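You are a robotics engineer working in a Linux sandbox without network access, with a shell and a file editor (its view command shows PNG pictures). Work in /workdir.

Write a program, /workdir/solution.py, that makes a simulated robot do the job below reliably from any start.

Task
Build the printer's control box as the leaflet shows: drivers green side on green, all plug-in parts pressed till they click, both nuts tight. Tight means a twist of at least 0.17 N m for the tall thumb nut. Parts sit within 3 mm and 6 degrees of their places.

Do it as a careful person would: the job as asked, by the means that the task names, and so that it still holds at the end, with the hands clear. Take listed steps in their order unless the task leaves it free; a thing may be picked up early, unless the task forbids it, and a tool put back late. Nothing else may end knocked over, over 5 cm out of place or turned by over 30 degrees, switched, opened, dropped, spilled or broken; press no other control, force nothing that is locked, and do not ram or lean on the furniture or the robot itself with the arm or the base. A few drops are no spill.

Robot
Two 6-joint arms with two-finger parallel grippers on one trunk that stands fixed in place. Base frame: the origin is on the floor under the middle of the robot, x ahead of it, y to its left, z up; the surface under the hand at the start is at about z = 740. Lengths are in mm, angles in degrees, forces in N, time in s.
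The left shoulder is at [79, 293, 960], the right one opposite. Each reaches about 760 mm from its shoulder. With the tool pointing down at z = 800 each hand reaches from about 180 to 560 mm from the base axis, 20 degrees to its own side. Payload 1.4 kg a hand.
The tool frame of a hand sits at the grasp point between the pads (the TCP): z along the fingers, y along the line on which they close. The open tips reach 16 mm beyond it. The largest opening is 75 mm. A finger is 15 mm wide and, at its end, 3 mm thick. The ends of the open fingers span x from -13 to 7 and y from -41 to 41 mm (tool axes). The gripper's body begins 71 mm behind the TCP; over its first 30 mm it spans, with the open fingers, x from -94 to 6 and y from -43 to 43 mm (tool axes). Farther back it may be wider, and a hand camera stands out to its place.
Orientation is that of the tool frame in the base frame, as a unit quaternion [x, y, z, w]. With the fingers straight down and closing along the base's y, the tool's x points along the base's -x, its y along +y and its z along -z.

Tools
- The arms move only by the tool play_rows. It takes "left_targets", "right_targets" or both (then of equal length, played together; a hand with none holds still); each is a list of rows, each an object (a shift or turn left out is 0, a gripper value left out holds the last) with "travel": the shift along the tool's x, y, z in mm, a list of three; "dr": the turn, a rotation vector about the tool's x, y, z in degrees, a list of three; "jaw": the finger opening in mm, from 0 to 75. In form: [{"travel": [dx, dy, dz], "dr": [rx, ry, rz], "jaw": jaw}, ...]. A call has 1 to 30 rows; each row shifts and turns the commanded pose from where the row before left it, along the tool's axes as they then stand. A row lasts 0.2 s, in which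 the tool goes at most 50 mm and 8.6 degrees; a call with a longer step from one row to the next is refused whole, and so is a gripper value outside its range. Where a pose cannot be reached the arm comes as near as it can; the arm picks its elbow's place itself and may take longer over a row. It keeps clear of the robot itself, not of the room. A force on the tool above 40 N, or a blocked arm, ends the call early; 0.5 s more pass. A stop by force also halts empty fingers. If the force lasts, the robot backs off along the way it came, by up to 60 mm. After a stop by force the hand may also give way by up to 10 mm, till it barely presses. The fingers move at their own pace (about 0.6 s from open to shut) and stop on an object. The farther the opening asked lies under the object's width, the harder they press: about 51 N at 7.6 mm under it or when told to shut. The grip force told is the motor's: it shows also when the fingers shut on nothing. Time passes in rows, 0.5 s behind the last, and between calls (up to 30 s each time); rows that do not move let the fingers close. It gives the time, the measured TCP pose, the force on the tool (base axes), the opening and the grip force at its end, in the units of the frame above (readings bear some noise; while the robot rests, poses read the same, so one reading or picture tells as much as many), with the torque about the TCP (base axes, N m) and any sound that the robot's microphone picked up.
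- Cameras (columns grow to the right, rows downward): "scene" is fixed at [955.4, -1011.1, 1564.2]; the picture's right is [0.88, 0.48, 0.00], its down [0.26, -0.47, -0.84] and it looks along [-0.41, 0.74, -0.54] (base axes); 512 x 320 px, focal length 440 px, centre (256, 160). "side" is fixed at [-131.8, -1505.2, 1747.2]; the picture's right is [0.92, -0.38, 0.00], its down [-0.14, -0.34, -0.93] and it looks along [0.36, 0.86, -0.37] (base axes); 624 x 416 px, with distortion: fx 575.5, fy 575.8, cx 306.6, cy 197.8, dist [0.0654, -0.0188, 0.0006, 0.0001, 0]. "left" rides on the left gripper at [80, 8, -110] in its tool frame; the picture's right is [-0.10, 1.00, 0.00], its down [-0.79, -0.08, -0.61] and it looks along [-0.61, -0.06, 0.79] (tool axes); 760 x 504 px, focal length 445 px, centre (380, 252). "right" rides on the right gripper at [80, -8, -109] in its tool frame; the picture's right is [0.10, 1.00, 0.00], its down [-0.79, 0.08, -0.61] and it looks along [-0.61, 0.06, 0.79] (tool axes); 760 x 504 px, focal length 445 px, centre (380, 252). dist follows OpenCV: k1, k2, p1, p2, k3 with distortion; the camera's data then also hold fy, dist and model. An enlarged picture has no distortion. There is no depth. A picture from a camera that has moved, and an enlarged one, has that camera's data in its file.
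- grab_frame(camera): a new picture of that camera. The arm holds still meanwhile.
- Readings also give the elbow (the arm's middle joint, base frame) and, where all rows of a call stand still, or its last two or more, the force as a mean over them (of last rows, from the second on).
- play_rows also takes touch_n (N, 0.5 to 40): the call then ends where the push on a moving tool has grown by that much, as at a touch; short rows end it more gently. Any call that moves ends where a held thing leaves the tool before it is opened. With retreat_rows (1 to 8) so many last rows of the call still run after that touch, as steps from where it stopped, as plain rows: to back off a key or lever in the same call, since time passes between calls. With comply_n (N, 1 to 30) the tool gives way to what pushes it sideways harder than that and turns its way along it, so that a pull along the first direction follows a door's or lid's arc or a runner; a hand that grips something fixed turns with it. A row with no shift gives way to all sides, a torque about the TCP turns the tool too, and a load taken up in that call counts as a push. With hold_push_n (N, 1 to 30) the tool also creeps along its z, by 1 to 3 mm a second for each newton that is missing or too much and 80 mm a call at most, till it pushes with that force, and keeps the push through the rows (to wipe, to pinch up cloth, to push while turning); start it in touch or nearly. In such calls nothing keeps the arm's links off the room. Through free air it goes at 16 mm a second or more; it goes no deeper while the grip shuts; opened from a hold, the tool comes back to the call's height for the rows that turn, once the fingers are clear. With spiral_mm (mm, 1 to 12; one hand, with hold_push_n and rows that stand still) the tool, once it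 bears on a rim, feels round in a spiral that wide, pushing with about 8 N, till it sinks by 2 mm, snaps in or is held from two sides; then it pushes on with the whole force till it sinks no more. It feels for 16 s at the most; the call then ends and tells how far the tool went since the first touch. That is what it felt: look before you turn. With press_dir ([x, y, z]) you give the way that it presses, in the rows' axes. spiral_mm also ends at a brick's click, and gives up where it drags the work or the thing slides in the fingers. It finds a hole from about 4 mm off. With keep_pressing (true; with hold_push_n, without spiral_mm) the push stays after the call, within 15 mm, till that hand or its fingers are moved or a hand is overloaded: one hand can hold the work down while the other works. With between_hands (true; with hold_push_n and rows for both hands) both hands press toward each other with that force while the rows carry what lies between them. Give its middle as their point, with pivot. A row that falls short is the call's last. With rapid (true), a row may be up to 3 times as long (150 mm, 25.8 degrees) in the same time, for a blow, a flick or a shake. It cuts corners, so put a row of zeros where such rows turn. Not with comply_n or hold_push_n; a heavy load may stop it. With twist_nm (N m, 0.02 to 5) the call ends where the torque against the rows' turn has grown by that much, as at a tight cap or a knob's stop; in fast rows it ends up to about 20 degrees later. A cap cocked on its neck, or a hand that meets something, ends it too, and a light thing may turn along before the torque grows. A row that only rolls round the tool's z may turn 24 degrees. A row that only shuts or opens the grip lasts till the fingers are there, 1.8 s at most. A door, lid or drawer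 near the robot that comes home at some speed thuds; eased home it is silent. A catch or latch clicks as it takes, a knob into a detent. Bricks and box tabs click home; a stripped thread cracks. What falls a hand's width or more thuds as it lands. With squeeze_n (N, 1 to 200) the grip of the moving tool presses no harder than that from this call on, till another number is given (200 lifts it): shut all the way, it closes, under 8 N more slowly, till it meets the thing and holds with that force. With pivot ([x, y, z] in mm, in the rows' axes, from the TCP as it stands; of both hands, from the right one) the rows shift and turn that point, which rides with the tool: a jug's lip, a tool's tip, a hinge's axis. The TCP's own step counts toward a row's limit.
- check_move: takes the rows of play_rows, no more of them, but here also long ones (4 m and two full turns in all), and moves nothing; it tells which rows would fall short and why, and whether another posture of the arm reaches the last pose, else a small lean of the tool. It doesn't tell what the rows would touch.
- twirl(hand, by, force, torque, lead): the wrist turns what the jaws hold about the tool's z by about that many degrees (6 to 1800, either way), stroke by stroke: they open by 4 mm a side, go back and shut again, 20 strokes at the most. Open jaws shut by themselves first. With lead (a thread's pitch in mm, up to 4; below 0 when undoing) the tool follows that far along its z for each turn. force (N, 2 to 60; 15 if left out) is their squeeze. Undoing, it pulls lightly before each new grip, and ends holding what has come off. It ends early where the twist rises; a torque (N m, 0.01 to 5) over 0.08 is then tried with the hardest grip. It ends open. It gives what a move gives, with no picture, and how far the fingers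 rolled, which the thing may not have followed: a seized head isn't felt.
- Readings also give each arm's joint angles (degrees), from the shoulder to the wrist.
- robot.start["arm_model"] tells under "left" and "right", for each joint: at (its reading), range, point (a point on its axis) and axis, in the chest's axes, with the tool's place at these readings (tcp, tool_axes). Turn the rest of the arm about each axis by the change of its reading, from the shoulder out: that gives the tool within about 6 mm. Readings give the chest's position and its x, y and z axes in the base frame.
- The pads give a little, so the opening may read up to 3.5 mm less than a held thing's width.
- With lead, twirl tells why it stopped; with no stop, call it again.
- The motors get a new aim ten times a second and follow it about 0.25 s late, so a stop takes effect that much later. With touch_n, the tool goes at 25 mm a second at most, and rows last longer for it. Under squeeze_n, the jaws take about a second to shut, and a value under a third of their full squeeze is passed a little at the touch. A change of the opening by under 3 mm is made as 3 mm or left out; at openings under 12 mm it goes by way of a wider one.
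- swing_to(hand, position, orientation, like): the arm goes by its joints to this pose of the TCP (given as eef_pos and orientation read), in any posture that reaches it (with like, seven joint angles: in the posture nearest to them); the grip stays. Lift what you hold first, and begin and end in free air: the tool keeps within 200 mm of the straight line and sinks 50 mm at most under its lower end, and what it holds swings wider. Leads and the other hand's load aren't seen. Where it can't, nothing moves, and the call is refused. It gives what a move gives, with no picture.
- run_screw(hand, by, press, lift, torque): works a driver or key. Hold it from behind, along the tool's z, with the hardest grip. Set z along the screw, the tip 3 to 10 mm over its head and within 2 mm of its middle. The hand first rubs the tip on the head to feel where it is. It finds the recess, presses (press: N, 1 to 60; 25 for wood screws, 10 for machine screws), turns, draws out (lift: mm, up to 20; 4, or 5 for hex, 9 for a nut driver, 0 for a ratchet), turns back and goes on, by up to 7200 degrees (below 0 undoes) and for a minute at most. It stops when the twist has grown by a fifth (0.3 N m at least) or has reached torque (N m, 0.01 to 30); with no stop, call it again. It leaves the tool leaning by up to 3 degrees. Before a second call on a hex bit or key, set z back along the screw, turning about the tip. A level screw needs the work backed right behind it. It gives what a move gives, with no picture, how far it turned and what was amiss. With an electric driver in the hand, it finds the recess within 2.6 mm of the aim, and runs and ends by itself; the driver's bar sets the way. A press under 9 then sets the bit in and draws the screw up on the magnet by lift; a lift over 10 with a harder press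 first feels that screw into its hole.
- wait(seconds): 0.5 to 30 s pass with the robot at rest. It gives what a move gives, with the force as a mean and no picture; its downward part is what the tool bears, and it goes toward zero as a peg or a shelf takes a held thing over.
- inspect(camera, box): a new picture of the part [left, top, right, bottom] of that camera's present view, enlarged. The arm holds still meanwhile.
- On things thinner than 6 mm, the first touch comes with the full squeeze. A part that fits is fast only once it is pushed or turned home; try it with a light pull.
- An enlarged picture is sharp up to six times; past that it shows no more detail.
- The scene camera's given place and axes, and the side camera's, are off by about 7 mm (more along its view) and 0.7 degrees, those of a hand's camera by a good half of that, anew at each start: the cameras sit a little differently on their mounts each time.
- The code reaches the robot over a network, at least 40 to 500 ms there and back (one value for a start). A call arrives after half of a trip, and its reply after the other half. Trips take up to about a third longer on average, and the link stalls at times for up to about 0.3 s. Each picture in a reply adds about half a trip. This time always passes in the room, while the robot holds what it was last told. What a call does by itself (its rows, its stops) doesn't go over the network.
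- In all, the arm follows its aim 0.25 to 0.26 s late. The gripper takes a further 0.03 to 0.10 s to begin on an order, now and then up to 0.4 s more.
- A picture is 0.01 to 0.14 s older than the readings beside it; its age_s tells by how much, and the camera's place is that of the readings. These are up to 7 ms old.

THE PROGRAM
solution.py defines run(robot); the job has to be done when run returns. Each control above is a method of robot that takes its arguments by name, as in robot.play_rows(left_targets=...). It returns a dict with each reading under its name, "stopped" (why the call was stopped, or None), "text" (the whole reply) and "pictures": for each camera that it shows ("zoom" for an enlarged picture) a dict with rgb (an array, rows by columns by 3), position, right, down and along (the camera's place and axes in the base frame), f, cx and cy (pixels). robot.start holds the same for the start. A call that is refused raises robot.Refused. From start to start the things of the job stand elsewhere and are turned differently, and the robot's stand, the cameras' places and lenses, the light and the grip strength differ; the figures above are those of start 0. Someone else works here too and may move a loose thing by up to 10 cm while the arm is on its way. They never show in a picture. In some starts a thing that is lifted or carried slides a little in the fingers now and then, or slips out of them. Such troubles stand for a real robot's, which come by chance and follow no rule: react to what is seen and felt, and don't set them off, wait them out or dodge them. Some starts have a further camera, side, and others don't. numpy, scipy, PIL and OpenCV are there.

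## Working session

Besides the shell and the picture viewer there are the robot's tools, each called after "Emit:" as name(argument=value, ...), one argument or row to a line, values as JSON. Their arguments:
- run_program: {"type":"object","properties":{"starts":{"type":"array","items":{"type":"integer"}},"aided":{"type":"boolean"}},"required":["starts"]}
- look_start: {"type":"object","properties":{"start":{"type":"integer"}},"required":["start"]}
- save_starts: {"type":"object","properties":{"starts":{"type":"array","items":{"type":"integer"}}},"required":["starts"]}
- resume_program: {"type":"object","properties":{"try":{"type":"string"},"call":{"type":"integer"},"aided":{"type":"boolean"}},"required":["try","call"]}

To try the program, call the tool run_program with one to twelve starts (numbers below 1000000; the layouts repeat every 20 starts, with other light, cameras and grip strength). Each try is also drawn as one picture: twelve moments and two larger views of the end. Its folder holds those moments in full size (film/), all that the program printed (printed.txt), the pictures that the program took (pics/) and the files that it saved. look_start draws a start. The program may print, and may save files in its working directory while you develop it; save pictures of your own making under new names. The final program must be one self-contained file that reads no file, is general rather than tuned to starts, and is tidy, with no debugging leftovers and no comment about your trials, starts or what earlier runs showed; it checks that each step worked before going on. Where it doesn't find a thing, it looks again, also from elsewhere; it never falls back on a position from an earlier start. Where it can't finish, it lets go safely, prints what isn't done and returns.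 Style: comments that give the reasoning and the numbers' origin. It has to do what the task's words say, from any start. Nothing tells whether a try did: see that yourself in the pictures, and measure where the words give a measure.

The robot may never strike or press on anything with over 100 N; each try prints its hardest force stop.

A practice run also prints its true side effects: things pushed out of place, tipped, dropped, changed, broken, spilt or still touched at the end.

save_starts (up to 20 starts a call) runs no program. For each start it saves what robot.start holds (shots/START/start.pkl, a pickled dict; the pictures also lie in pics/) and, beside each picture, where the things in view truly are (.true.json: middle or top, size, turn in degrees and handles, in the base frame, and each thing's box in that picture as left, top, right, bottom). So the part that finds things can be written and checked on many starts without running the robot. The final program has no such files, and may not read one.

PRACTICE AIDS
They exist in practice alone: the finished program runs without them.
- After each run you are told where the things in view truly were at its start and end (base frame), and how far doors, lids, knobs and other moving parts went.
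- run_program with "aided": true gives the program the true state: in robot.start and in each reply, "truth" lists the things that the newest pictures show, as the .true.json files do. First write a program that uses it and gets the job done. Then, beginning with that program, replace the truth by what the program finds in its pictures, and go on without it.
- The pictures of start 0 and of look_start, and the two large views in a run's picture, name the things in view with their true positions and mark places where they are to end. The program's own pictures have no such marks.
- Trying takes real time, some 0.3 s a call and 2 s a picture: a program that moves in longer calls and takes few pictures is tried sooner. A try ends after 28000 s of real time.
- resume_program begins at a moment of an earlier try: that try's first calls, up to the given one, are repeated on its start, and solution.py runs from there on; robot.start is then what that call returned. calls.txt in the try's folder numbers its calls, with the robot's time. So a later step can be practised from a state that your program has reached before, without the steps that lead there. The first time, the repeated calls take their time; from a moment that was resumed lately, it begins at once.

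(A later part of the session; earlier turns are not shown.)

```bash
cd /workdir && for s in 502 514 516 509; do echo == $s; grep -E ' hard |tighten' runs/042_start$s/log.txt | sed 's/ t0>/>/g; s/  */ /g; s/\[ /[/g' | cut -d' ' -f4- | cut -c1-125; done; tail -25 runs/042_start509/log.txt | cut -c1-160; grep TROUBLE runs/042_start509/log.txt
```

```text
== 502
tighten 3.858118183572906 right 140 11.999999999999988 [401.1 210.5 797.9] [-32.1 -34.2 -88.3]
hard N 70 w 22.2 22.0 57.7 F [0.2 0.2 0.4] Tq [-13. -12. 55.] <326 73 781 y70> <369 148 754 y-123> 
hard N 70 w 22.0 21.9 58.3 F [-2. 0.3 0.2] Tq [-13. -30. 53.] <320 75 781 y66> <366 148 754 y-125> 
hard N 71 w 22.0 21.9 57.7 F [-1. -1.2 1.3] Tq [-6. -23. 40.] <317 76 781 y63> <364 148 754 y-127> 
hard N 72 w 22.2 21.9 57.2 F [0.7 2.2 -0.4] Tq [-11. -19. 26.] <308 80 781 y59> <360 149 754 y-130> 
hard R 71 w 22.2 21.9 58.0 F [3.6 0.7 3.9] Tq [-14. -2. 34.] <307 80 781 y36> <360 149 754 y-130> 
hard R 70 w 22.0 22.2 57.9 F [-1.2 0.5 -0.2] Tq [-8. -16. 53.] <304 82 781 y-18> <358 149 754 y-132> 
hard D 70 w 21.9 22.0 58.4 F [-2.6 0.7 -0.2] Tq [-28. -31. 57.] <299 85 781 y-23> <356 150 754 y-134> 
hard D 71 w 22.0 21.9 58.4 F [-1.3 -1.3 -0.6] Tq [-6. -30. 45.] <294 88 781 y-26> <353 151 754 y-136> 
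tighten 3.587658144963723 left 140 0.0 [335.9 90.9 798.7] [41.9 21.1 -88.3]
hard N 71 w 22.2 21.9 57.7 F [0.5 0.5 1.4] Tq [-29. 4. 42.] <429 218 781 y19> <366 159 754 y-134> 
hard N 70 w 22.2 22.2 58.2 F [-0.9 -0.7 -1.6] Tq [1. -3. 50.] <430 217 781 y-30> <367 159 754 y-134> 
hard N 70 w 21.9 22.0 58.3 F [3.1 -0.4 5.6] Tq [-31. 13. 56.] <430 217 781 y-33> <367 159 754 y-134> 
hard N 70 w 21.9 22.0 58.0 F [2.2 -0.9 5.6] Tq [-4. -4. 58.] <430 217 781 y-34> <367 159 754 y-134> 
hard R 70 w 22.0 21.9 57.7 F [-0.7 -2.8 0.8] Tq [25. -11. 53.] <430 218 781 y-37> <367 159 754 y-134> 
hard R 70 w 22.0 21.7 58.5 F [0.8 -2.4 2.9] Tq [10. -4. 40.] <431 218 781 y-40> <367 159 754 y-134> 
hard D 71 w 22.2 21.7 58.0 F [-0.3 0.2 2.6] Tq [-3. 1. 32.] <431 217 781 y-42> <368 159 754 y-135> 
hard D 71 w 22.2 21.9 58.7 F [0.8 -0.9 1. ] Tq [2. -3. 27.] <433 216 781 y-44> <369 159 754 y-135> 
tighten 3.850948717542366 right 140 11.999999999999988 [428.8 175.9 798. ] [-28.1 -37.6 -88.3]
hard N 71 w 22.0 22.2 58.1 F [-0.5 2.2 0.9] Tq [-9. -25. 53.] <302 97 781 y-27> <363 158 755 y-138> 
hard N 70 w 22.0 22.0 58.3 F [-1.6 2.6 1.1] Tq [-9. -37. 58.] <295 105 781 y-32> <360 161 755 y-142> 
hard N 70 w 22.0 21.9 58.0 F [-1.4 2.1 2.1] Tq [-13. -33. 59.] <290 112 781 y-35> <358 164 755 y-146> 
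== 514
tighten 2.827931515285784 right 140 0.0 [386.5 93.8 802.5] [-2.6 -46.9 -88.3]
hard N 72 w 22.4 22.2 51.0 F [0.1 -0.4 0. ] Tq [17. 14. 33.] <414 -57 781 y-92> <411 29 754 y-91> 
hard N 74 w 0.0 0.0 39.0 F [-2.9 0.3 6.4] Tq [3. 4. -1.] <414 -57 781 y-92> <411 29 754 y-91> 
hard N 71 w 22.2 22.4 51.0 F [1.2 0.8 0.8] Tq [11. 7. 41.] <408 -59 781 y-97> <409 27 754 y-93> 
hard N 71 w 22.1 21.9 51.0 F [-0.8 -0.1 -0.4] Tq [5. 0. 44.] <397 -61 781 y-103> <404 25 754 y-98> 
hard R 73 w 0.0 0.0 39.0 F [-2.6 -0.1 8.1] Tq [3. -2. 1.] <397 -61 781 y-103> <404 25 754 y-98> 
hard R 74 w 0.0 0.0 37.9 F [-2. -1.2 0. ] Tq [2. 0. 3.] <405 -66 781 y-100> <407 20 754 y-95> 
hard D 72 w 22.1 22.1 50.8 F [-1.6 -0.3 0.1] Tq [-12. -13. 35.] <401 -67 781 y-169> <406 19 755 y-96> 
hard D 70 w 22.2 22.1 51.2 F [0.1 0.4 1.6] Tq [12. -3. 45.] <398 -68 781 y133> <405 18 754 y-97> 
tighten 2.8527175456206515 left 140 0.0 [376.9 -32.2 798.8] [-2.6 46.9 -88.3]
hard N 71 w 22.2 22.2 50.8 F [-0.3 0. 0.2] Tq [6. 4. 37.] <434 110 784 y-175 t1> <415 26 756 y-100 t1> 
hard N 70 w 22.1 22.4 51.4 F [-2.3 -0.8 -0.2] Tq [24. 3. 41.] <440 109 784 y-178 t1> <418 26 756 y-102 t1> 
hard N 70 w 22.1 22.2 51.5 F [-1.3 -0.1 -0.3] Tq [18. 6. 48.] <446 108 784 y178 t1> <420 26 756 y-104 t1> 
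hard N 72 w 21.8 22.1 51.2 F [-1.2 -0.6 -0.5] Tq [19. 9. 20.] <451 107 785 y162 t2> <423 26 756 y-106 t2> 
hard R 70 w 22.4 22.2 51.3 F [-1. 0. -0.2] Tq [17. 8. 48.] <454 105 786 y118 t2> <424 25 756 y-107 t2> 
hard R 70 w 21.8 22.1 50.7 F [0.5 0.3 0.3] Tq [10. 13. 55.] <461 103 786 y115 t2> <428 25 757 y-110 t2> 
hard D 70 w 21.9 21.9 51.6 F [-0.2 -0.8 -0.3] Tq [14. 15. 54.] <467 101 786 y112 t2> <431 24 757 y-112 t2> 
hard D 73 w 22.1 0.0 39.4 F [1.7 0.7 0.5] Tq [-5. -1. 3.] <469 100 788 y111 t3> <432 24 757 y-113 t3> the left hand was stopp
tighten 3.7262044893504545 right 140 0.0 [433. 85.9 803. ] [-18.5 -43.1 -88.3]
hard N 71 w 22.2 21.8 50.9 F [-1.2 1.6 3.6] Tq [2. -14. 44.] <398 -63 781 y122> <429 17 754 y-114> 
hard N 72 w 22.4 21.9 50.9 F [-3.9 -0.4 1.2] Tq [3. -24. 33.] <392 -62 782 y120> <426 17 755 y-116> 
hard N 72 w 22.4 21.9 50.7 F [-2. 0. 0.8] Tq [-1. -19. 29.] <389 -62 781 y118> <424 16 755 y-117> 
== 516
tighten 2.833601032738599 right 140 0.0 [403.9 61.1 801.5] [-2.6 -46.9 -88.3]
hard N 72 w 22.0 21.7 59.0 F [2.5 0. 3.1] Tq [2. 3. 31.] <442 -85 781 y-104> <415 -4 754 y-74> 
hard N 71 w 22.3 21.4 59.3 F [0.2 -0.8 0. ] Tq [2. 10. 39.] <441 -86 781 y-106> <414 -4 754 y-75> 
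hard N 72 w 22.3 22.0 59.1 F [1. 0.7 4.5] Tq [0. -4. 24.] <441 -86 781 y-107> <415 -5 754 y-75> 
hard N 71 w 22.3 21.4 59.2 F [-0.2 -0.2 2.5] Tq [-8. -2. 35.] <442 -87 781 y-108> <415 -5 754 y-75> 
hard R 72 w 22.3 22.0 59.2 F [-2.8 -2. 0.7] Tq [-1. 1. 22.] <440 -88 781 y-109> <414 -6 754 y-75> 
hard R 71 w 22.3 22.3 59.3 F [-2.3 -2. -0.2] Tq [-5. -13. 27.] <439 -88 781 y-110> <414 -6 754 y-76> 
hard D 72 w 22.3 22.3 59.5 F [3. 0.8 5.2] Tq [6. 8. 31.] <439 -88 781 y-111> <414 -6 754 y-76> 
hard D 71 w 22.3 22.3 59.0 F [2.3 0.8 0.6] Tq [4. 9. 37.] <436 -90 781 y-113> <413 -7 754 y-77> 
tighten 2.769254191988911 left 140 0.0 [404.2 -64.6 798.2] [-18.5 43.1 -88.3]
hard N 72 w 21.7 22.0 59.2 F [-0.7 0.4 0.4] Tq [13. 8. 23.] <417 90 783 y130 t1> <419 5 755 y-86 t1> 
hard N 71 w 22.3 22.3 59.4 F [-0.1 0.9 0.4] Tq [-4. -6. 32.] <425 90 783 y125 t1> <422 5 755 y-89 t1> 
hard N 71 w 22.0 22.3 58.9 F [-0.2 0.2 0.1] Tq [10. 8. 44.] <432 91 782 y121> <425 5 755 y-92> 
hard N 74 w 22.0 0.0 41.6 F [0.4 -0.2 -0.2] Tq [1. -2. 4.] <427 91 784 y122 t1> <423 5 756 y-90 t1> the left hand was stopped
hard R 70 w 22.0 22.3 59.2 F [-0.2 -1.2 -0.5] Tq [27. 14. 49.] <435 89 785 y119 t1> <426 4 756 y-93 t1> 
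hard R 70 w 22.0 22.0 59.4 F [3.6 0.6 2.2] Tq [-21. 8. 58.] <444 88 783 y114 t1> <430 3 755 y-96 t1> 
hard D 70 w 22.0 22.0 58.7 F [2.6 0. 2.8] Tq [-19. 7. 54.] <452 87 781 y110> <434 3 755 y-99> 
hard D 70 w 22.0 21.7 58.5 F [-0.1 -0.5 -0.7] Tq [12. 15. 34.] <458 85 783 y107 t1> <436 2 755 y-102 t1> 
tighten 3.1977816001015977 right 140 0.0 [423.9 62.3 798.9] [-18.5 -43.1 -88.3]
hard N 72 w 22.3 22.3 58.9 F [1.3 1.1 1.7] Tq [-2. -8. 37.] <426 -90 781 y160> <429 -4 754 y-95> 
hard N 71 w 22.0 21.7 59.0 F [1.5 0.3 0.4] Tq [3. -15. 38.] <421 -91 781 y121> <426 -5 754 y-96> 
hard N 71 w 22.3 21.7 58.8 F [-0.2 -0.3 1.8] Tq [-9. -5. 32.] <419 -92 781 y88> <425 -6 754 y-97> 
== 509
tighten 3.165586919720345 right 140 0.0 [428. 112.1 804.4] [-18.5 -43.1 -88.3]
hard N 69 w 22.4 21.8 59.8 F [-1. -2.9 1.3] Tq [30. 4. 64.] <419 -46 781 y131> <414 40 754 y-90> 
hard N 70 w 22.0 22.0 60.1 F [-4. -0.7 0.9] Tq [13. -5. 55.] <414 -47 781 y68> <412 40 755 y-92> 
hard N 69 w 22.0 22.0 59.7 F [-3.2 0.2 0. ] Tq [5. -12. 63.] <405 -46 781 y43> <408 40 755 y-95> 
hard N 70 w 21.8 21.8 59.6 F [-0.7 -0.7 1.8] Tq [12. -7. 55.] <401 -46 781 y38> <407 40 754 y-97> 
hard R 72 w 22.2 22.0 59.7 F [0. 1.3 0.8] Tq [-5. -8. 33.] <393 -44 781 y29> <404 41 754 y-100> 
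hard R 70 w 22.4 22.4 59.6 F [0.4 -0.2 0. ] Tq [9. 4. 42.] <385 -42 781 y24> <401 42 754 y-103> 
hard D 70 w 22.2 22.4 60.0 F [1.1 1.7 1.1] Tq [7. 9. 52.] <378 -41 781 y19> <398 43 754 y-106> 
hard D 69 w 22.0 22.2 60.0 F [1.7 0. 2.4] Tq [12. 3. 63.] <375 -40 781 y16> <397 43 754 y-107> 
 466    856    .  l 30 d [  30.5 -139.6   55.1]   at [420.  -61.5 893.5] F [0.3 1.  0.4] w 21.6  
 467    858    .  l 7 d [-23.9 -11.9  18.8]   at [420.1 -95.3 896.5] F [1.8 0.3 0.3] w 21.6  
 468    859    .  l 2 d [4.4 3.7 7.6]   at [425.4 -98.6 892.2] F [0.2 1.4 0.7] w 21.6  
 471    865    .  l 7 d [ 0.6  0.1 -0.8]   at [ 429.  -100.   892.6] F [-2.2  0.4 -2. ] w 21.6  
 474    872    .  l 7 d [ 0.6 -0.  -0.9]   at [ 429.1 -100.   894. ] F [ 0.9 -0.1  0.1] w 21.6  
 477    879    .  l 7 d [-0.6 -0.1  0.9]   at [ 428.5 -102.9  893.1] F [-1.5  0.6 -0.5] w 21.6  
 477    879 TROUBLE the thumb nut does not show in the left hand
 478    880    .  l 4 d [-16.6  -6.9 -17.3]   at [ 426.4 -100.4  911.9] F [ 0.1  0.2 -2.3] w 21.6  
 479    881    .  l 3 d [ 0. -0. -0.]   at [ 426.3 -100.6  912. ] F [-0.9 -0.2 -2.9] w 21.6  
 480    881 holding w24 pad[-4.8  3.  23.9] a+42 finish inf onward 20.0
 480    881 pass 21.1 w14 pad[1. 0. 7.] a+90 [ 443.9 -112.2  890.7] [ 34.2 -67.9 -64.9]
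 481    887    .  l 10 d [-5.1 10.7 21.2]   at [ 441.4 -112.6  899.5] F [ 0.5 -0.7 -0.8] w 21.6  
 482    888    .  l 2 d [1.4 3.1 1.1]   at [ 442.4 -111.3  897.6] F [ 1.8 -0.6 -1.3] w 21.6  
 484    888 TROUBLE the thumb nut has slid in the left hand
 485    892    .  l 4 d [-11.7 -15.6 -15.5]   at [ 442.6 -111.1  921.4] F [ 0.1  0.3 -1.1] w 21.6  
 486    894    .  l 3 d [-0. -0. -0.]   at [ 442.8 -111.2  921.8] F [ 1.2  0.2 -0.7] w 21.6  
 487    894 holding w24 pad[ 0.3  0.2 35.7] a-11 finish 1.1 onward 20.0
 487    894 == checkpoint 487 holding thumb nut
 488    899    .  l 20 d [-77.5 190.  -11.4]   at [426.  118.2 851.6] F [-0.8 -0.3  0.8] w 21.6  
 489    899 measure l thumb nut OK q0.49 a0.93 n170 moved(tool) [ 0.3  0.1 -0.5] [-0.1 -0.1  0. ] vs truth [-1.4  0.9 -2.4] yaw 163/110 tilt 0/0 
 490    899 measure l hood BAD q0.01 a0.19 n572 moved(tool) [-0.5 -0.4 -0. ] [ 0. -0. -0.] vs truth [-20.5 114.7 -10.6] yaw 73/-81 tilt 0/6 
 491    904    .  l 4 d [ 0.9 -0.8 20.3]   at [427.2 119.7 830.8] F [ 0.1  0.1 -1.1] w 21.6  
 492    904 measure l thumb nut OK q0.48 a0.93 n172 moved(tool) [ 0.1  0.  -0.1] [ 0. -0. -0.] vs truth [-1.3  2.4 -3.1] yaw 163/110 tilt 0/0 
 493    904 measure l hood BAD q0.01 a0.21 n643 moved(tool) [-1.   0.1  0.1] [-0.  0. -0.] vs truth [-20.8 115.4 -10.7] yaw 73/-81 tilt 0/6 
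 493    904 TROUBLE the thumb nut does not find its place
 410    755 TROUBLE the thumb nut slipped in the left hand
 430    786 TROUBLE the thumb nut slipped in the left hand
 462    834 TROUBLE the thumb nut has turned in the left hand
 477    879 TROUBLE the thumb nut does not show in the left hand
 484    888 TROUBLE the thumb nut has slid in the left hand
 493    904 TROUBLE the thumb nut does not find its place
```

View /workdir/runs/042_start509/film.png

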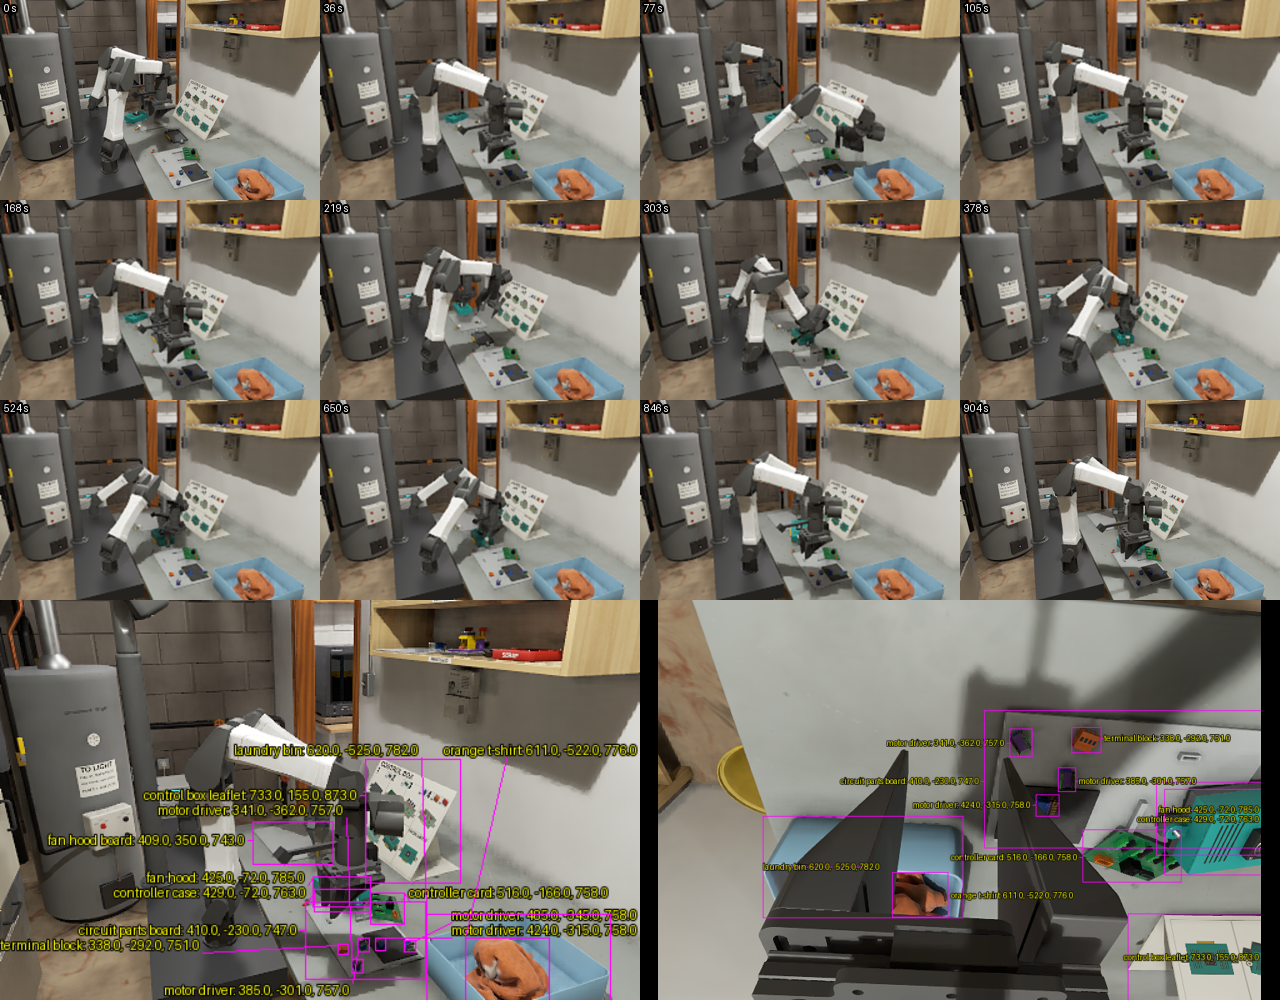

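```bash
cd /workdir && wc -l src/*.py && cat mk.sh && cat src/85_skills.py
```

```text
   107 src/10_geometry.py
   149 src/20_arm.py
   109 src/30_shape.py
   345 src/40_vision.py
   249 src/50_parts.py
   331 src/60_hand.py
   228 src/70_search.py
   311 src/80_plan.py
   370 src/85_skills.py
   268 src/90_job.py
  2467 total
#!/bin/bash
# mk.sh [experiment]: builds solution.py from src (+ harness + experiment)
cd /workdir
if [ -z "$1" ]; then cat src/*.py | grep -v '#D$' > solution.py; else cat src/*.py devtail.py "$@" > solution.py; fi
python -m pyflakes solution.py 2>/dev/null | head; python -c "import ast;ast.parse(open('solution.py').read())"


# ---------------------------------------------------------------------------
# Skills: taking, passing, and setting in
# ---------------------------------------------------------------------------

def first_look(hand, part, degrees):
    """Measure a part that may be some way from where it was. If a small one fits poorly, it may have tumbled."""
    kind, view, blockers = part.kind, hand.zoom(part.corners, 16), hand.blockers(part)
    found = hand.locate(part, 14, (8, degrees), [view])
    if kind.small and found.score < SURE and found.agreement > 0.3:
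        other = recognise(kind, view, carry(found.T, kind.shape.middle), None, blockers)
        if other.score > max(found.score + CLEARLY, SURE):
            found = other
    return hand.note(part, found, view, blockers)


def close_in(hand, part, grasp):
    """Bring the open fingers round a part in steps. After each the part is measured anew by this
    hand's own camera, so the arm's errors drop out."""
    planned, passed, seen = part.T, part is hand.other.load, False
    mark = hand.bench.top if part in hand.bench.built else part
    hand.travel(part.T @ grasp.T @ shift(-STANDOFF * Z))
    # Where a finger has found no room, open less widely.
    hand.set_jaws(grasp.width + 2 * (PLAY if passed or not part.failed else 2.5))
    for back in (STANDOFF, 24, 9):
        hand.settle(part.T @ grasp.T @ shift(-back * Z), 1.5 if back > 20 else 0.8, tries=2)
        if gap(hand.T, part.T @ grasp.T)[0] > back + 20:
            raise Trouble(f'the {hand.name} hand does not get to the {part.kind.name}')
        before = part.T
        if not seen:
            seen = first_look(hand, mark, 3 if passed else 8)
        elif hand.measure(mark, 4, (3, 3)) and back < 20 and gap(before, part.T)[1] > 10:
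            # Close up, the hand's shadow or the plate may hide the part, or lead the fit astray.
            hand.bench.move(part, before)
        if back < STANDOFF and not seen:
            part.lost = not passed
            raise Trouble(f'the {part.kind.name} is not where it was')
        if gap(planned, part.T)[1] > 12:
            if passed:
                hand.other.hold = part.kind.pinched(hand.other.hold.at(inv(part.T) @ hand.other.T))
                part.vouched = True
            raise Trouble(f'the {part.kind.name} is turned otherwise than it seemed')
    hand.settle(part.T @ grasp.T @ shift(-4 * Z), 0.6, tries=3)
    hand.settle(part.T @ grasp.T, 0.8, tries=2)
    # A finger may have come down on the rim of a board. That will do if the pads have enough of the part.
    kind, got = part.kind, grasp.at(inv(part.T) @ hand.T)
    short = (inv(got.T) @ grasp.T)[2, 3] > grasp.depth - (0.5 if hand.touching else -1)
    if short and (passed or not kind.small or kind.overlap(kind.pinched(got).T, got.width, 0.7) < 3):
        raise Trouble(f'something is in the way beside the {part.kind.name}')


def grip(hand, part, grasp):
    """Shut the fingers. The pads give by up to 3.5 mm; they centre the part and line it up."""
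    hand.shut()
    if not max(grasp.width - 4.5, 0.8) < hand.opening < grasp.width + (2 if part.kind.small else 3.5):
        part.lost = part is not hand.other.load
        hand.set_jaws(max(hand.opening, grasp.width) + 2 * PLAY)
        raise Trouble(f'the {hand.name} hand missed the {part.kind.name}')
    hand.load, hand.hold, part.vouched = part, part.kind.pinched(grasp.at(inv(part.T) @ hand.T)), False


def let_go(hand, opening, back=STANDOFF):
    hand.load = None
    hand.set_jaws(opening)
    hand.follow([hand.T @ shift(-back * Z)], pace=12)


def take(hand, part, grasp):
    """Grip a part that lies or that the other hand holds. If that fails, back off and shun this grasp,
    unless it was planned on a wrong attitude. Two views may keep contradicting each other on that,
    so from the third such surprise on it is shunned as well."""
    planned = part.T
    try:
        close_in(hand, part, grasp)
        grip(hand, part, grasp)
    except Trouble:
        surprise = gap(planned, part.T)[1] > 12
        part.surprises += surprise
        if not surprise or part.surprises >= 3:
            part.failed.append(grasp)
        let_go(hand, max(hand.opening, grasp.width + 2 * PLAY))
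        raise
    part.failed, part.surprises = [], 0


def check_load(hand):
    """Measure how the load sits in the fingers. If that fits poorly it may have swung far round, so
    look for it in any attitude; or the light may spoil the picture, so turn the hand a little.
    The other hand has the better view, so an attitude that it has vouched for stands."""
    def worth(found):
        held = kind.overlap(inv(hand.mount @ found.T) @ shift(2 * Z), hand.opening + 1, 2.5) > 0
        doubted = part.vouched and gap(hand.eye @ found.T, part.T)[1] > 12
        return found.score * (kind.accepts(found) and held and not doubted)

    part, kind = hand.load, hand.load.kind
    for _ in range(3):
        view, blockers = hand.zoom(part.corners, 12), hand.blockers(part)
        found = hand.locate(part, 8, (4, 6), [view])
        if worth(found) < SURE:
            pads = carry(hand.T, [12 * Z])
            view = hand.zoom(pads, 1.8 * kind.shape.radius)
            other = max((recognise(kind, view, carry(inv(hand.eye), place), None, blockers)
                         for place in (part.middle, pads[0])), key=worth)
            if worth(other) > max(worth(found) + CLEARLY, 1):
                found = other
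        if worth(found) and hand.note(part, found, view, blockers) or part.vouched:
            return
        hand.travel(hand.T @ spin(25 * np.sign(hand.q[5]) * hand.arm.side * Z))
    raise Trouble(f'the {kind.name} does not show in the {hand.name} hand')


def lift(hand):
    """Go straight up; and with a load, which may slip out, away from the table's near edge."""
    hand.follow([shift(25 * Z) @ hand.T], pace=10)
    T = hand.kept_out(hand.T, hand.extent)
    inward = shift(over(400, T[0, 3]) * X) @ T
    hand.follow(hand.arm.line(hand.T, T) + [inward] * bool(hand.load and hand.arm.room(inward) > 4))


def pick(hand, part, grasp):
    hand.other.withdraw()
    take(hand, part, grasp)
    lift(hand)
    check_load(hand)


def hand_over(giver, grasp, T):
    """The giver holds its load out at pose T, and the other hand takes it with this grasp."""
    taker, part = giver.other, giver.load
    taker.withdraw()
    giver.travel(T)
    giver.settle(T, 3, tries=1)
    planned = giver.hold
    check_load(giver)
    if gap(planned.T, giver.hold.T)[1] > 10 or not np.isfinite(pass_costs(part.kind, [giver.hold], [grasp], -1)).all():
        raise Trouble(f'the {part.kind.name} has slid in the {giver.name} hand')
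    part.vouched = False
    take(taker, part, grasp)
    let_go(giver, giver.hold.width + 2 * PLAY, STANDOFF + 15)
    giver.withdraw()
    check_load(taker)


def push(hand, force, rows=5, **options):
    """Bear straight down with this force (N); through free air the tool goes about 16 mm a second."""
    stopped = hand.play([{}] * rows, hold_push_n=force, press_dir=hand.downward, **options)['stopped']
    if stopped:
        raise Trouble(f'the {hand.name} hand was stopped: {stopped}')


def release(hand):
    """Let the bent arm relax before opening, lest it spring aside and take the part along.
    Tells whether that went smoothly."""
    opening, hand.load, smooth = hand.hold.width + 2 * PLAY, None, False
    with contextlib.suppress(Trouble):
        push(hand, 2)
        smooth = not hand.play([{}] * 5, comply_n=1)['stopped']
    with contextlib.suppress(Trouble):
        let_go(hand, opening)
    return smooth


def misfit(part, base, seat):
    """How far the part's feet are off their places sideways, and how high the highest of them is."""
    feet = part.kind.feet
    off = carry(inv(base.T @ seat) @ part.T, feet) - feet
    return norm(off[:, :2], axis=1).max(), off[:, 2].max()


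def watch(watcher, T):
    """Set a hand to look on while the other holds its load at pose T. It measures the box first, then stands still."""
    bench, hand, card = watcher.bench, watcher.other, watcher.bench.top
    hand.withdraw()
    for _ in range(2):
        watcher.travel(lookout(watcher, T))
        watcher.set_jaws(75)
        L('watch', watcher.name, watcher.eye[:3, 3] - card.middle)  #D
        if watcher.measure(card, 14, (8, 3)):
            watcher.measure(bench.built[0], 3, (1, 1))
            return
    card.lost = True
    raise Trouble('the box is not where it was')


def compare(hand, base, seat, reach):
    """Measure the load and what it goes on through the same lens, so that the camera's errors cancel.
    The hood hides the case, so there it is the lens of the other hand, which has seen the case before."""
    part, before = hand.load, hand.hold.T
    if part.kind is HOOD:
        shows = hand.other.measure(part, reach, (reach / 2, 3))
        hand.hold = hand.hold.at(inv(part.T) @ hand.T)
        return shows
    near = hand.zoom(np.vstack([part.corners, carry(base.T @ seat, part.kind.bulk.corners)]), 4)
    if not hand.measure(part, 4, (2, 4), [near]):
        check_load(hand)
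    if gap(before, hand.hold.T)[1] > 15:
        raise Trouble(f'the {part.kind.name} has turned in the {hand.name} hand')
    views = [hand.zoom(base.corners, reach + 2)] + [near] * part.kind.small
    return hand.measure(base, reach, (reach / 2, 2), views)


def hover(hand, base, seat, height):
    """The tool's pose with the load's feet this high over their holes."""
    return base.T @ seat @ shift((hand.load.kind.entry + height) * Z) @ hand.hold.T


def aim(hand, base, seat):
    """Bring the feet close over the seat. The joints have some backlash that the readings don't show,
    so the last word is the camera's."""
    def aimed(within):
        sideways, high = misfit(hand.load, base, seat)
        L('aim', height, '%.1f' % sideways, off(hand, base, seat))  #D
        return sideways < within and high < hand.load.kind.entry + 5.5

    height = 7
    hand.follow([hover(hand, base, seat, height)], pace=10)
    for _ in range(4):
        compare(hand, base, seat, 4)
        if aimed(0.8):
            return
        for _ in range(4):
            height = max(height - 1.3, 3)
            hand.follow([hover(hand, base, seat, height)], pace=10)
            if aimed(0.6):
                break


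# If well aimed tries miss, the load is measured a little wrongly; then the aim goes round the seat.
ASIDE = [0 * X] * 2 + [radius * turn(degrees * Z) @ X for radius, first in ((1.1, 0), (1.7, 45), (2.4, 0))
                       for degrees in first + np.array([0, 180, 90, 270])]


def insert(hand, base, seat):
    """Lower the load until its feet are in their holes.

    Each move of the soft arm ends up to a millimetre off, about the play that the feet have, and the
    arm is too soft to slide them sideways. So aim, touch down lightly, and on a miss lift and aim anew.
    """
    part, kind, misses = hand.load, hand.load.kind, 0
    hand.other.withdraw()
    if kind is HOOD:
        watch(hand.other, hover(hand, base, seat, 0))
    hand.travel(hover(hand, base, seat, 32))
    seen = compare(hand, base, seat, 14)
    hand.follow([hover(hand, base, seat, 16)], pace=10)
    seen |= compare(hand, base, seat, 6 if seen else 14)
    for _ in range(seen * (len(ASIDE) if kind.small else 8)):
        target = seat @ shift(ASIDE[misses])
        aim(hand, base, target)
        push(hand, 4, rows=5 + int(kind.entry / 2))
        compare(hand, base, seat, 4)
        L('peck', misses, kind.name, '%.1f %.1f' % misfit(part, base, seat), off(hand, base, seat), 'votes %.2f' % part.votes)  #D
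        sideways, high = misfit(part, base, seat)
        # From 2.2 mm off, a driver's pins go down outside the socket's walls.
        if high < kind.entry - kind.caught and sideways < (1.6 if kind is DRIVER else 4):
            return
        misses += misfit(part, base, target)[0] < 1
        hand.follow([shift((kind.entry + 7 - high) * Z) @ hand.T], pace=10)
    base.lost = True
    part.failed.append(hand.hold)
    raise Trouble(f'the {kind.name} does not find its place')


def press_home(hand, base, seat):
    """Push harder and harder, up to the 30 N that the tool allows, until the part clicks."""
    part = hand.load
    sunk = misfit(part, base, seat)[1] < 2
    for force in (12, 19, 24, 27, 30, 30):
        if 'snap' in hand.bench.heard:
            break
        push(hand, force)
    if 'snap' not in hand.bench.heard:
        push(hand, 2)
        if part.kind is FUSE and sunk:
            # Its blades would have stopped it higher up, so they point the other way.
            hand.hold = hand.hold.at(FUSE.mimics[0] @ hand.hold.T)
        else:
            part.failed.append(hand.hold)
        raise Trouble(f'the {part.kind.name} does not click')


def sits(hand, part, base, seat):
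    """Whether the part, let go, shows on its seat: within the task's 3 mm and 6 degrees.

    Under the hood little of the case shows, but a hood that isn't on its studs lies aslant or far off.
    """
    if part.kind is HOOD:
        hand = hand.other
    else:
        hand.measure(base, 8, (4, 2))
    if not hand.measure(part, 8, (4, 4)):
        return False
    # It can't lie deeper than its seat. If it seems to, its distance from the camera is misjudged.
    ray, deep = part.middle - hand.eye[:3, 3], over(0, (inv(base.T @ seat) @ part.T)[2, 3]) * part.kind.small
    distance, degrees = gap(base.T @ seat, shift(ray * min(deep, 4) / ray[2]) @ part.T)
    L('sits', part.kind.name, '%.1f %.1f' % (distance, degrees), (inv(base.T @ seat) @ part.T)[:3, 3], turn_of(inv(base.T @ seat) @ part.T))  #D
    # A card or hood that rests on a pin's tip instead of around it is tilted by more than this.
    return distance < (7 if part.kind is HOOD else 2.6) and degrees < {CARD: 2.2, HOOD: 3.3}.get(part.kind, 5)


def bear_on(hand, T, force, **options):
    """Press down with shut fingertips at pose T."""
    hand.travel(shift(30 * Z) @ T)
    hand.shut()
    hand.settle(shift(12 * Z) @ T, 1, tries=3)
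    push(hand, 5, rows=10)
    # One hand may see a place up to 10 mm from where the other does.
    if gap(hand.T, shift(5 * Z) @ T)[0] > 17:
        raise Trouble(f'the {hand.name} hand does not bear where it should')
    push(hand, force, **options)


# A twist (N m) is read up to 0.1 too high, from the joints' friction. So a nut that still runs reads under
# RUNNING, and one that has the task's 0.17 reads ENOUGH at the most; TIGHT adds a margin to that.
RUNNING, ENOUGH, TIGHT = 0.13, 0.27, 0.35


def wind(hand, way):
    """Turn a nut along this way until it is tight. Returns the greatest twist that two readings running have shown.

    They are taken at rest. The robot's own stop on twist comes too early: it counts in the friction of motion.
    """
    last = twist = 0
    for T in way:
        hand.follow([T])
        hand.play([{}] * 3)
        now = hand.read('ft_torque')[2]
        last, twist = now, max(twist, min(last, now))
        L('wind', '%.2f' % now, np.array(hand.read('contact_force')), tru('nut', Part(NUT, shift(-50 * Z) @ pose(np.eye(3), T[:3, 3]))), tru('case'))  #D
        if twist > TIGHT:
            break
    return twist


def screw_down(hand, nut, hood, seat, grasp, stroke):
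    """Turn the nut stroke by stroke until it is down, and then wind it tight.

    The fingers go by the hood, which shows far better than the nut between them. The nut is down after
    6 turns; 10 leave room for slip. Till then the squeeze is light, since a hard one rocks the box.
    """
    opening, down, twist = 40, False, 0
    close_in(hand, hood, Grasp(grasp, opening - 2 * PLAY, 6))
    # The box may creep round, but the hand has been planned with little room to follow that.
    from_stud = shift(-(hood.T @ seat)[:3, 3]) @ hood.T @ grasp
    for turned in range(stroke, 10 * 360, stroke):
        try:
            hand.shut(200 if down else 14)
            if abs(hand.opening - 23) > 4:
                hand.bench.built.remove(nut)
                nut.lost = True
                raise Trouble('the fingers do not find the nut on its stud')
            start, before = hand.T, twist
            way = circling(start, hood.T @ seat, stroke)[1:]
            twist = wind(hand, way) if down else RUNNING * hand.follow(way, twist_nm=0.1)
            L('stroke', down, twist > 0, '%.0f' % gap(start, hand.T)[1], 'w', hand.opening, hand.read('grasp_force'), 'at', (inv(hood.T @ seat) @ hand.T)[:3, 3], 'F', np.array(hand.read('contact_force')), 'Tq', np.array(hand.read('ft_torque')) * 100, tru('nut', nut), tru('case'))  #D
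        finally:
            hand.set_jaws(opening)
        # If a further stroke adds nothing, the fingers slip: the nut is as tight as they can make it.
        if twist > TIGHT or min(twist, before) > ENOUGH:
            print(f'A nut is tight: the twist reads {twist:.2f} N m.')
            return
        down = twist >= RUNNING or turned > 6 * 360
        # The way back leads over the knob's top: an open finger that caught on the hood would drag the box along.
        back = circling(shift((hood.T @ seat)[:3, 3]) @ from_stud, hood.T @ seat, gap(start, hand.T)[1])[::-1]
        hand.follow([shift(14 * Z) @ T for T in [hand.T] + back])
        if not hand.measure(hood, 8, (4, 2)):
            raise Trouble('the box has moved')
        hand.settle(shift((hood.T @ seat)[:3, 3]) @ from_stud, 1.5, tries=3)
    raise Trouble('the nut does not come tight')
```

```bash
cd /workdir && cat src/90_job.py
```

```text
# ---------------------------------------------------------------------------
# The job
# ---------------------------------------------------------------------------

WANTED = {CASE: 1, CARD: 1, HOOD: 1, DRIVER: 4, TERMINAL: 1, FUSE: 1, NUT: 2}


class Job:
    """The leaflet's steps; done counts those that are finished, and staged is where the case was pulled to."""

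    # Most troubles are noticed before anything is touched and cost only seconds, so a step may be tried often.
    TRIES = 36

    def __init__(self, robot):
        self.bench, self.done, self.staged = Bench(robot), 0, None

    def known(self, kind):
        """The parts of a kind that have been found; if none is loose, look for more first."""
        bench = self.bench
        if all(part in bench.built for part in bench.parts if part.kind is kind):
            survey(bench, {kind: sum(part.kind is kind for part in bench.parts) + 1})
        parts = [part for part in bench.parts if part.kind is kind and part not in bench.built]
        if not parts:
            raise Trouble(f'no {kind.name} is to be found')
        return parts

    def built(self, kind):
        return next(part for part in self.bench.built if part.kind is kind)

    def find_again(self, part):
        """Search for a lost part, first near where it was."""
        bench = self.bench
        if part in bench.built:
            part.lost, part = False, bench.top
            part.lost = True
        count = sum(other.kind is part.kind and not other.lost for other in bench.parts)
        if survey(bench, {part.kind: count + 1}, near=part.middle):
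            raise Trouble(f'the {part.kind.name} is not to be found again')
        found = bench.parts.pop()
        twin = min(part.kind.twins, key=lambda twin: gap(found.T @ twin, part.T)[1])
        if max(gap(found.T @ twin, part.T)) > 20:
            part.failed = []
        bench.move(part, found.T @ twin)
        part.lost, part.votes = False, found.votes

    def put_aside(self, hand):
        """Set the load down where it is handy for the step that is due, and let go."""
        part, (_, base_kind, seat) = hand.load, STEPS[self.done]
        to_go = costs_to_go(self.bench, part, self.built(base_kind).T @ seat) if part.kind.small else None
        _, T = resting_place(hand, to_go)
        L('aside', hand.name, _, T[:3, 3])  #D
        hand.other.withdraw()
        hand.travel(shift((TABLE + 35 - carry(T, hand.extent)[:, 2].min()) * Z) @ T)
        push(hand, 3, rows=25)
        part.lost, part.failed, part.surprises = True, [], 0
        release(hand)

    def recover(self):
        """After trouble, make sure of what the hands hold and of where the parts are."""
        for hand in self.bench.hands:
            if hand.load and hand.opening < 0.8:
                hand.load.lost, hand.load = True, None
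            if hand.load:
                with contextlib.suppress(Trouble):
                    hand.other.withdraw()
                lift(hand)
                # After much trouble with one hold, it is best to begin afresh.
                with contextlib.suppress(Trouble):
                    if len(hand.load.failed) < 3:
                        check_load(hand)
                        continue
                self.put_aside(hand)
        for part in [part for part in self.bench.parts if part.lost]:
            if part.lost:
                self.find_again(part)

    def attempt(self, step, *arguments):
        """Try a step until it works. A ValueError comes from a choice among poses of which none was left."""
        for tries in range(self.TRIES):
            try:
                if tries or any(part.lost for part in self.bench.parts):
                    self.recover()
                return step(*arguments)
            except (Trouble, ValueError) as trouble:
                print(f'Trouble: {trouble}')
                L('TROUBLE', trouble)  #D
        raise Trouble(f'gave up after {self.TRIES} tries')

    def stage_case(self):
        """The hands can point straight down only near the robot. Pull the case there by an ear, if need be."""
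        bench = self.bench
        bench.built = bench.built or self.known(CASE)
        case, steps = self.built(CASE), STEPS[self.done:]
        loads = [(self.known(kind)[0], seat) for kind, _, seat in steps if not kind.small]
        for moves in range(3):
            options = case_options(bench, case, loads, [seat for kind, _, seat in steps if kind is NUT])
            move, work, hand, i, goal = min(options, key=lambda option: option[0] * (1 + 2 * moves) + option[1])
            L('stage', options[0][1], move, work, hand and hand.name, goal[:3, 3], heading(goal[:3, 0]))  #D
            if hand is None:
                break
            hand.other.withdraw()
            take(hand, case, CASE.grasps[i].at(pick_options(hand, case)[1][i]))
            start, held = case.T, inv(case.T) @ hand.T
            goal = shift((start - goal)[2, 3] * Z) @ goal
            n = int(max(gap(start, goal)[0] / 12, gap(start, goal)[1] / 4)) + 1
            way = [blend(start, goal, (k + 1) / n) for k in range(n)]
            try:
                hand.follow([T @ held for T in way], pace=20)
                hand.settle(goal @ held, 4, tries=1)
                hand.play([{}] * 5, comply_n=1)
            finally:
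                # Whatever lay close to the way may have been pushed along.
                for part in bench.parts:
                    part.lost |= min(CASE.bulk.clearance(carry(inv(T), part.corners)).min() for T in way) < 15
                case.lost = True
                let_go(hand, 50)
            self.recover()
        self.staged = case.T

    def pick_best(self, kind, base, seat):
        """Pick the part, hand and grasp that lead to the seat most easily."""
        bench, options = self.bench, []
        for part in self.known(kind):
            to_go = costs_to_go(bench, part, base.T @ seat)
            for hand in bench.hands:
                costs, poses = pick_options(hand, part)
                # At worst the part is laid down somewhere handier, and taken anew.
                costs += np.minimum(to_go[hand], RELAY + FROM_HANDY)
                i = costs.argmin()
                options.append((costs[i], hand, part, kind.grasps[i].at(poses[i])))
        cost, hand, part, grasp = min(options, key=lambda option: option[0])
        if not np.isfinite(cost):
            part.lost = True
            raise Trouble(f'no way shows to take the {kind.name}')
        L('pick', kind.name, '%.1f' % cost, hand.name, part.middle, desc(grasp))  #D
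        pick(hand, part, grasp)
        return hand

    def fetch(self, kind, base, seat):
        """Get a part into a hand, held so that it can be set in. Returns the hand, and the seat as the part fits it."""
        bench = self.bench
        hand = next((hand for hand in bench.hands if hand.load), None) or self.pick_best(kind, base, seat)
        part = hand.load
        for _ in range(5):
            costs, twins = finish_options(hand, part, [hand.hold], base.T @ seat)
            to_go, onward = costs_to_go(bench, part, base.T @ seat), np.full(1, np.inf)
            if kind.small:
                onward = pass_costs(kind, [hand.hold], kind.grasps)[0] + to_go[hand.other]
                onward += [10 * sum(map(grasp.likeness, part.failed)) for grasp in kind.grasps]
            L('holding', desc(hand.hold), 'finish %.1f onward %.1f' % (costs[0], onward.min()))  #D
            if costs[0] + 12 * sum(map(hand.hold.likeness, part.failed)) <= min(onward.min(), 45):
                return hand, seat @ twins[0]
            poses, options = meeting_poses(hand), [(np.inf, None, None)]
            for i in np.argsort(onward)[:min(16, np.isfinite(onward).sum())]:
                cost, T = meeting(hand, poses, inv(hand.hold.T) @ kind.grasps[i].T)
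                options.append((onward[i] + cost, kind.grasps[i], T))
            cost, grasp, T = min(options, key=lambda option: option[0])
            if grasp is None or cost > RELAY + FROM_HANDY and cost > RELAY + resting_place(hand, to_go)[0]:
                break
            L('pass %.1f' % cost, desc(grasp), T[:3, 3], T[:3, 2] * 100)  #D
            hand_over(hand, grasp, T)
            hand = hand.other
        self.put_aside(hand)
        raise Trouble(f'the {kind.name} could not be turned in the hands')

    def set_in(self, kind, base, seat):
        """Fetch a part and set it on its seat. Returns the hand, the part and the seat as the part fits it."""
        hand, seat = self.fetch(kind, base, seat)
        checkpoint(self, 'holding ' + kind.name)  #D
        self.bench.heard = ''
        insert(hand, base, seat)
        checkpoint(self, 'inserted ' + kind.name)  #D
        return hand, hand.load, seat

    def lay(self, kind, base, seat):
        """Card and hood lie loosely on their pins."""
        hand, part, seat = self.set_in(kind, base, seat)
        release(hand)
        if not sits(hand, part, base, seat):
            part.lost = True
            raise Trouble(f'the {kind.name} does not sit in its place')
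        self.bench.build_in(part, base.T @ seat)

    def plug(self, kind, base, seat):
        """The small parts click. Where a jolt or the picture leaves a doubt, press once more from above."""
        hand, part, seat = self.set_in(kind, base, seat)
        press_home(hand, base, seat)
        sure = release(hand) & sits(hand, part, base, seat)
        self.bench.build_in(part, base.T @ seat)
        if not sure:
            with contextlib.suppress(Trouble):
                bear_on(hand, pose(hand.T, carry(part.T, kind.bulk.corners[:, 2].max() * Z)) @ shift(-TIP * Z), 28)
            with contextlib.suppress(Trouble):
                lift(hand)

    def fasten(self, kind, hood, seat):
        """Start a nut, unless that has been done. Then one hand turns it,
        and the other keeps the box from spinning along."""
        bench = self.bench
        nut = next((part for part in bench.parts if part.kind is kind and part.T[2, 2] > 0.95
                    and gap(part.T, hood.T @ seat @ shift(3 * Z))[0] < 12), None)
        if not nut:
            hand, nut, _ = self.set_in(kind, hood, seat)
            hand.follow(circling(hand.T, nut.T, FIRST_TURN)[1:], hold_push_n=3, press_dir=hand.downward)
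            release(hand)
        if nut not in bench.built:
            bench.build_in(nut, hood.T @ seat @ shift(6 * Z))
            checkpoint(self, 'started')  #D
        cost, hand, grasp, stroke, holder = fastening_plan(bench, hood.T, seat, nut.failed)
        if not np.isfinite(cost):
            self.stage_case()
            raise Trouble('the hands do not reach the nut')
        L('tighten', cost, hand.name, stroke, tilt_of(grasp), holder[:3, 3], holder[:3, 2] * 100)  #D
        hand.withdraw()
        try:
            # 135 mm from the nut, the full twist pulls sideways with 2 N; a push of 20 N easily holds that.
            bear_on(hand.other, holder, 20, keep_pressing=True)
            screw_down(hand, nut, hood, seat, grasp, stroke)
            nut.T = hood.T @ seat
        except Trouble:
            hood.lost = True
            nut.failed += [Grasp(inv(hood.T) @ holder, 0)] * (nut in bench.built)
            raise
        finally:
            for each in (hand, hand.other):
                with contextlib.suppress(Trouble):
                    lift(each)
                    each.withdraw()

    def install(self, kind, base_kind, seat):
        """One step of the leaflet. Should the box have been moved, it may first have to be pulled back."""
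        if not any(hand.load for hand in self.bench.hands) and max(gap(self.staged, self.built(CASE).T)) > 30:
            self.stage_case()
        (self.fasten if kind is NUT else self.plug if kind.small else self.lay)(kind, self.built(base_kind), seat)

    def prepare(self):
        self.attempt(calibrate_on_card, self.bench)
        self.attempt(survey, self.bench, WANTED)
        checkpoint(self, 'surveyed')  #D
        self.attempt(self.stage_case)
        checkpoint(self, 'staged')  #D

    def build(self):
        for step in STEPS[self.done:]:
            self.attempt(self.install, *step)
            self.done += 1
            checkpoint(self, 'done %d' % self.done)  #D

    def clear_hands(self):
        for hand in self.bench.hands:
            with contextlib.suppress(Trouble):
                if hand.load:
                    self.put_aside(hand)
                hand.withdraw()


def run(robot):
    job = Job(robot)
    try:
        job.prepare()
        job.build()
        print('The control box is built.')
    except Trouble as trouble:
        print(f'Stopped: {trouble}. Not done: {", ".join(kind.name for kind, _, _ in STEPS[job.done:])}.')
    finally:
        job.clear_hands()
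```

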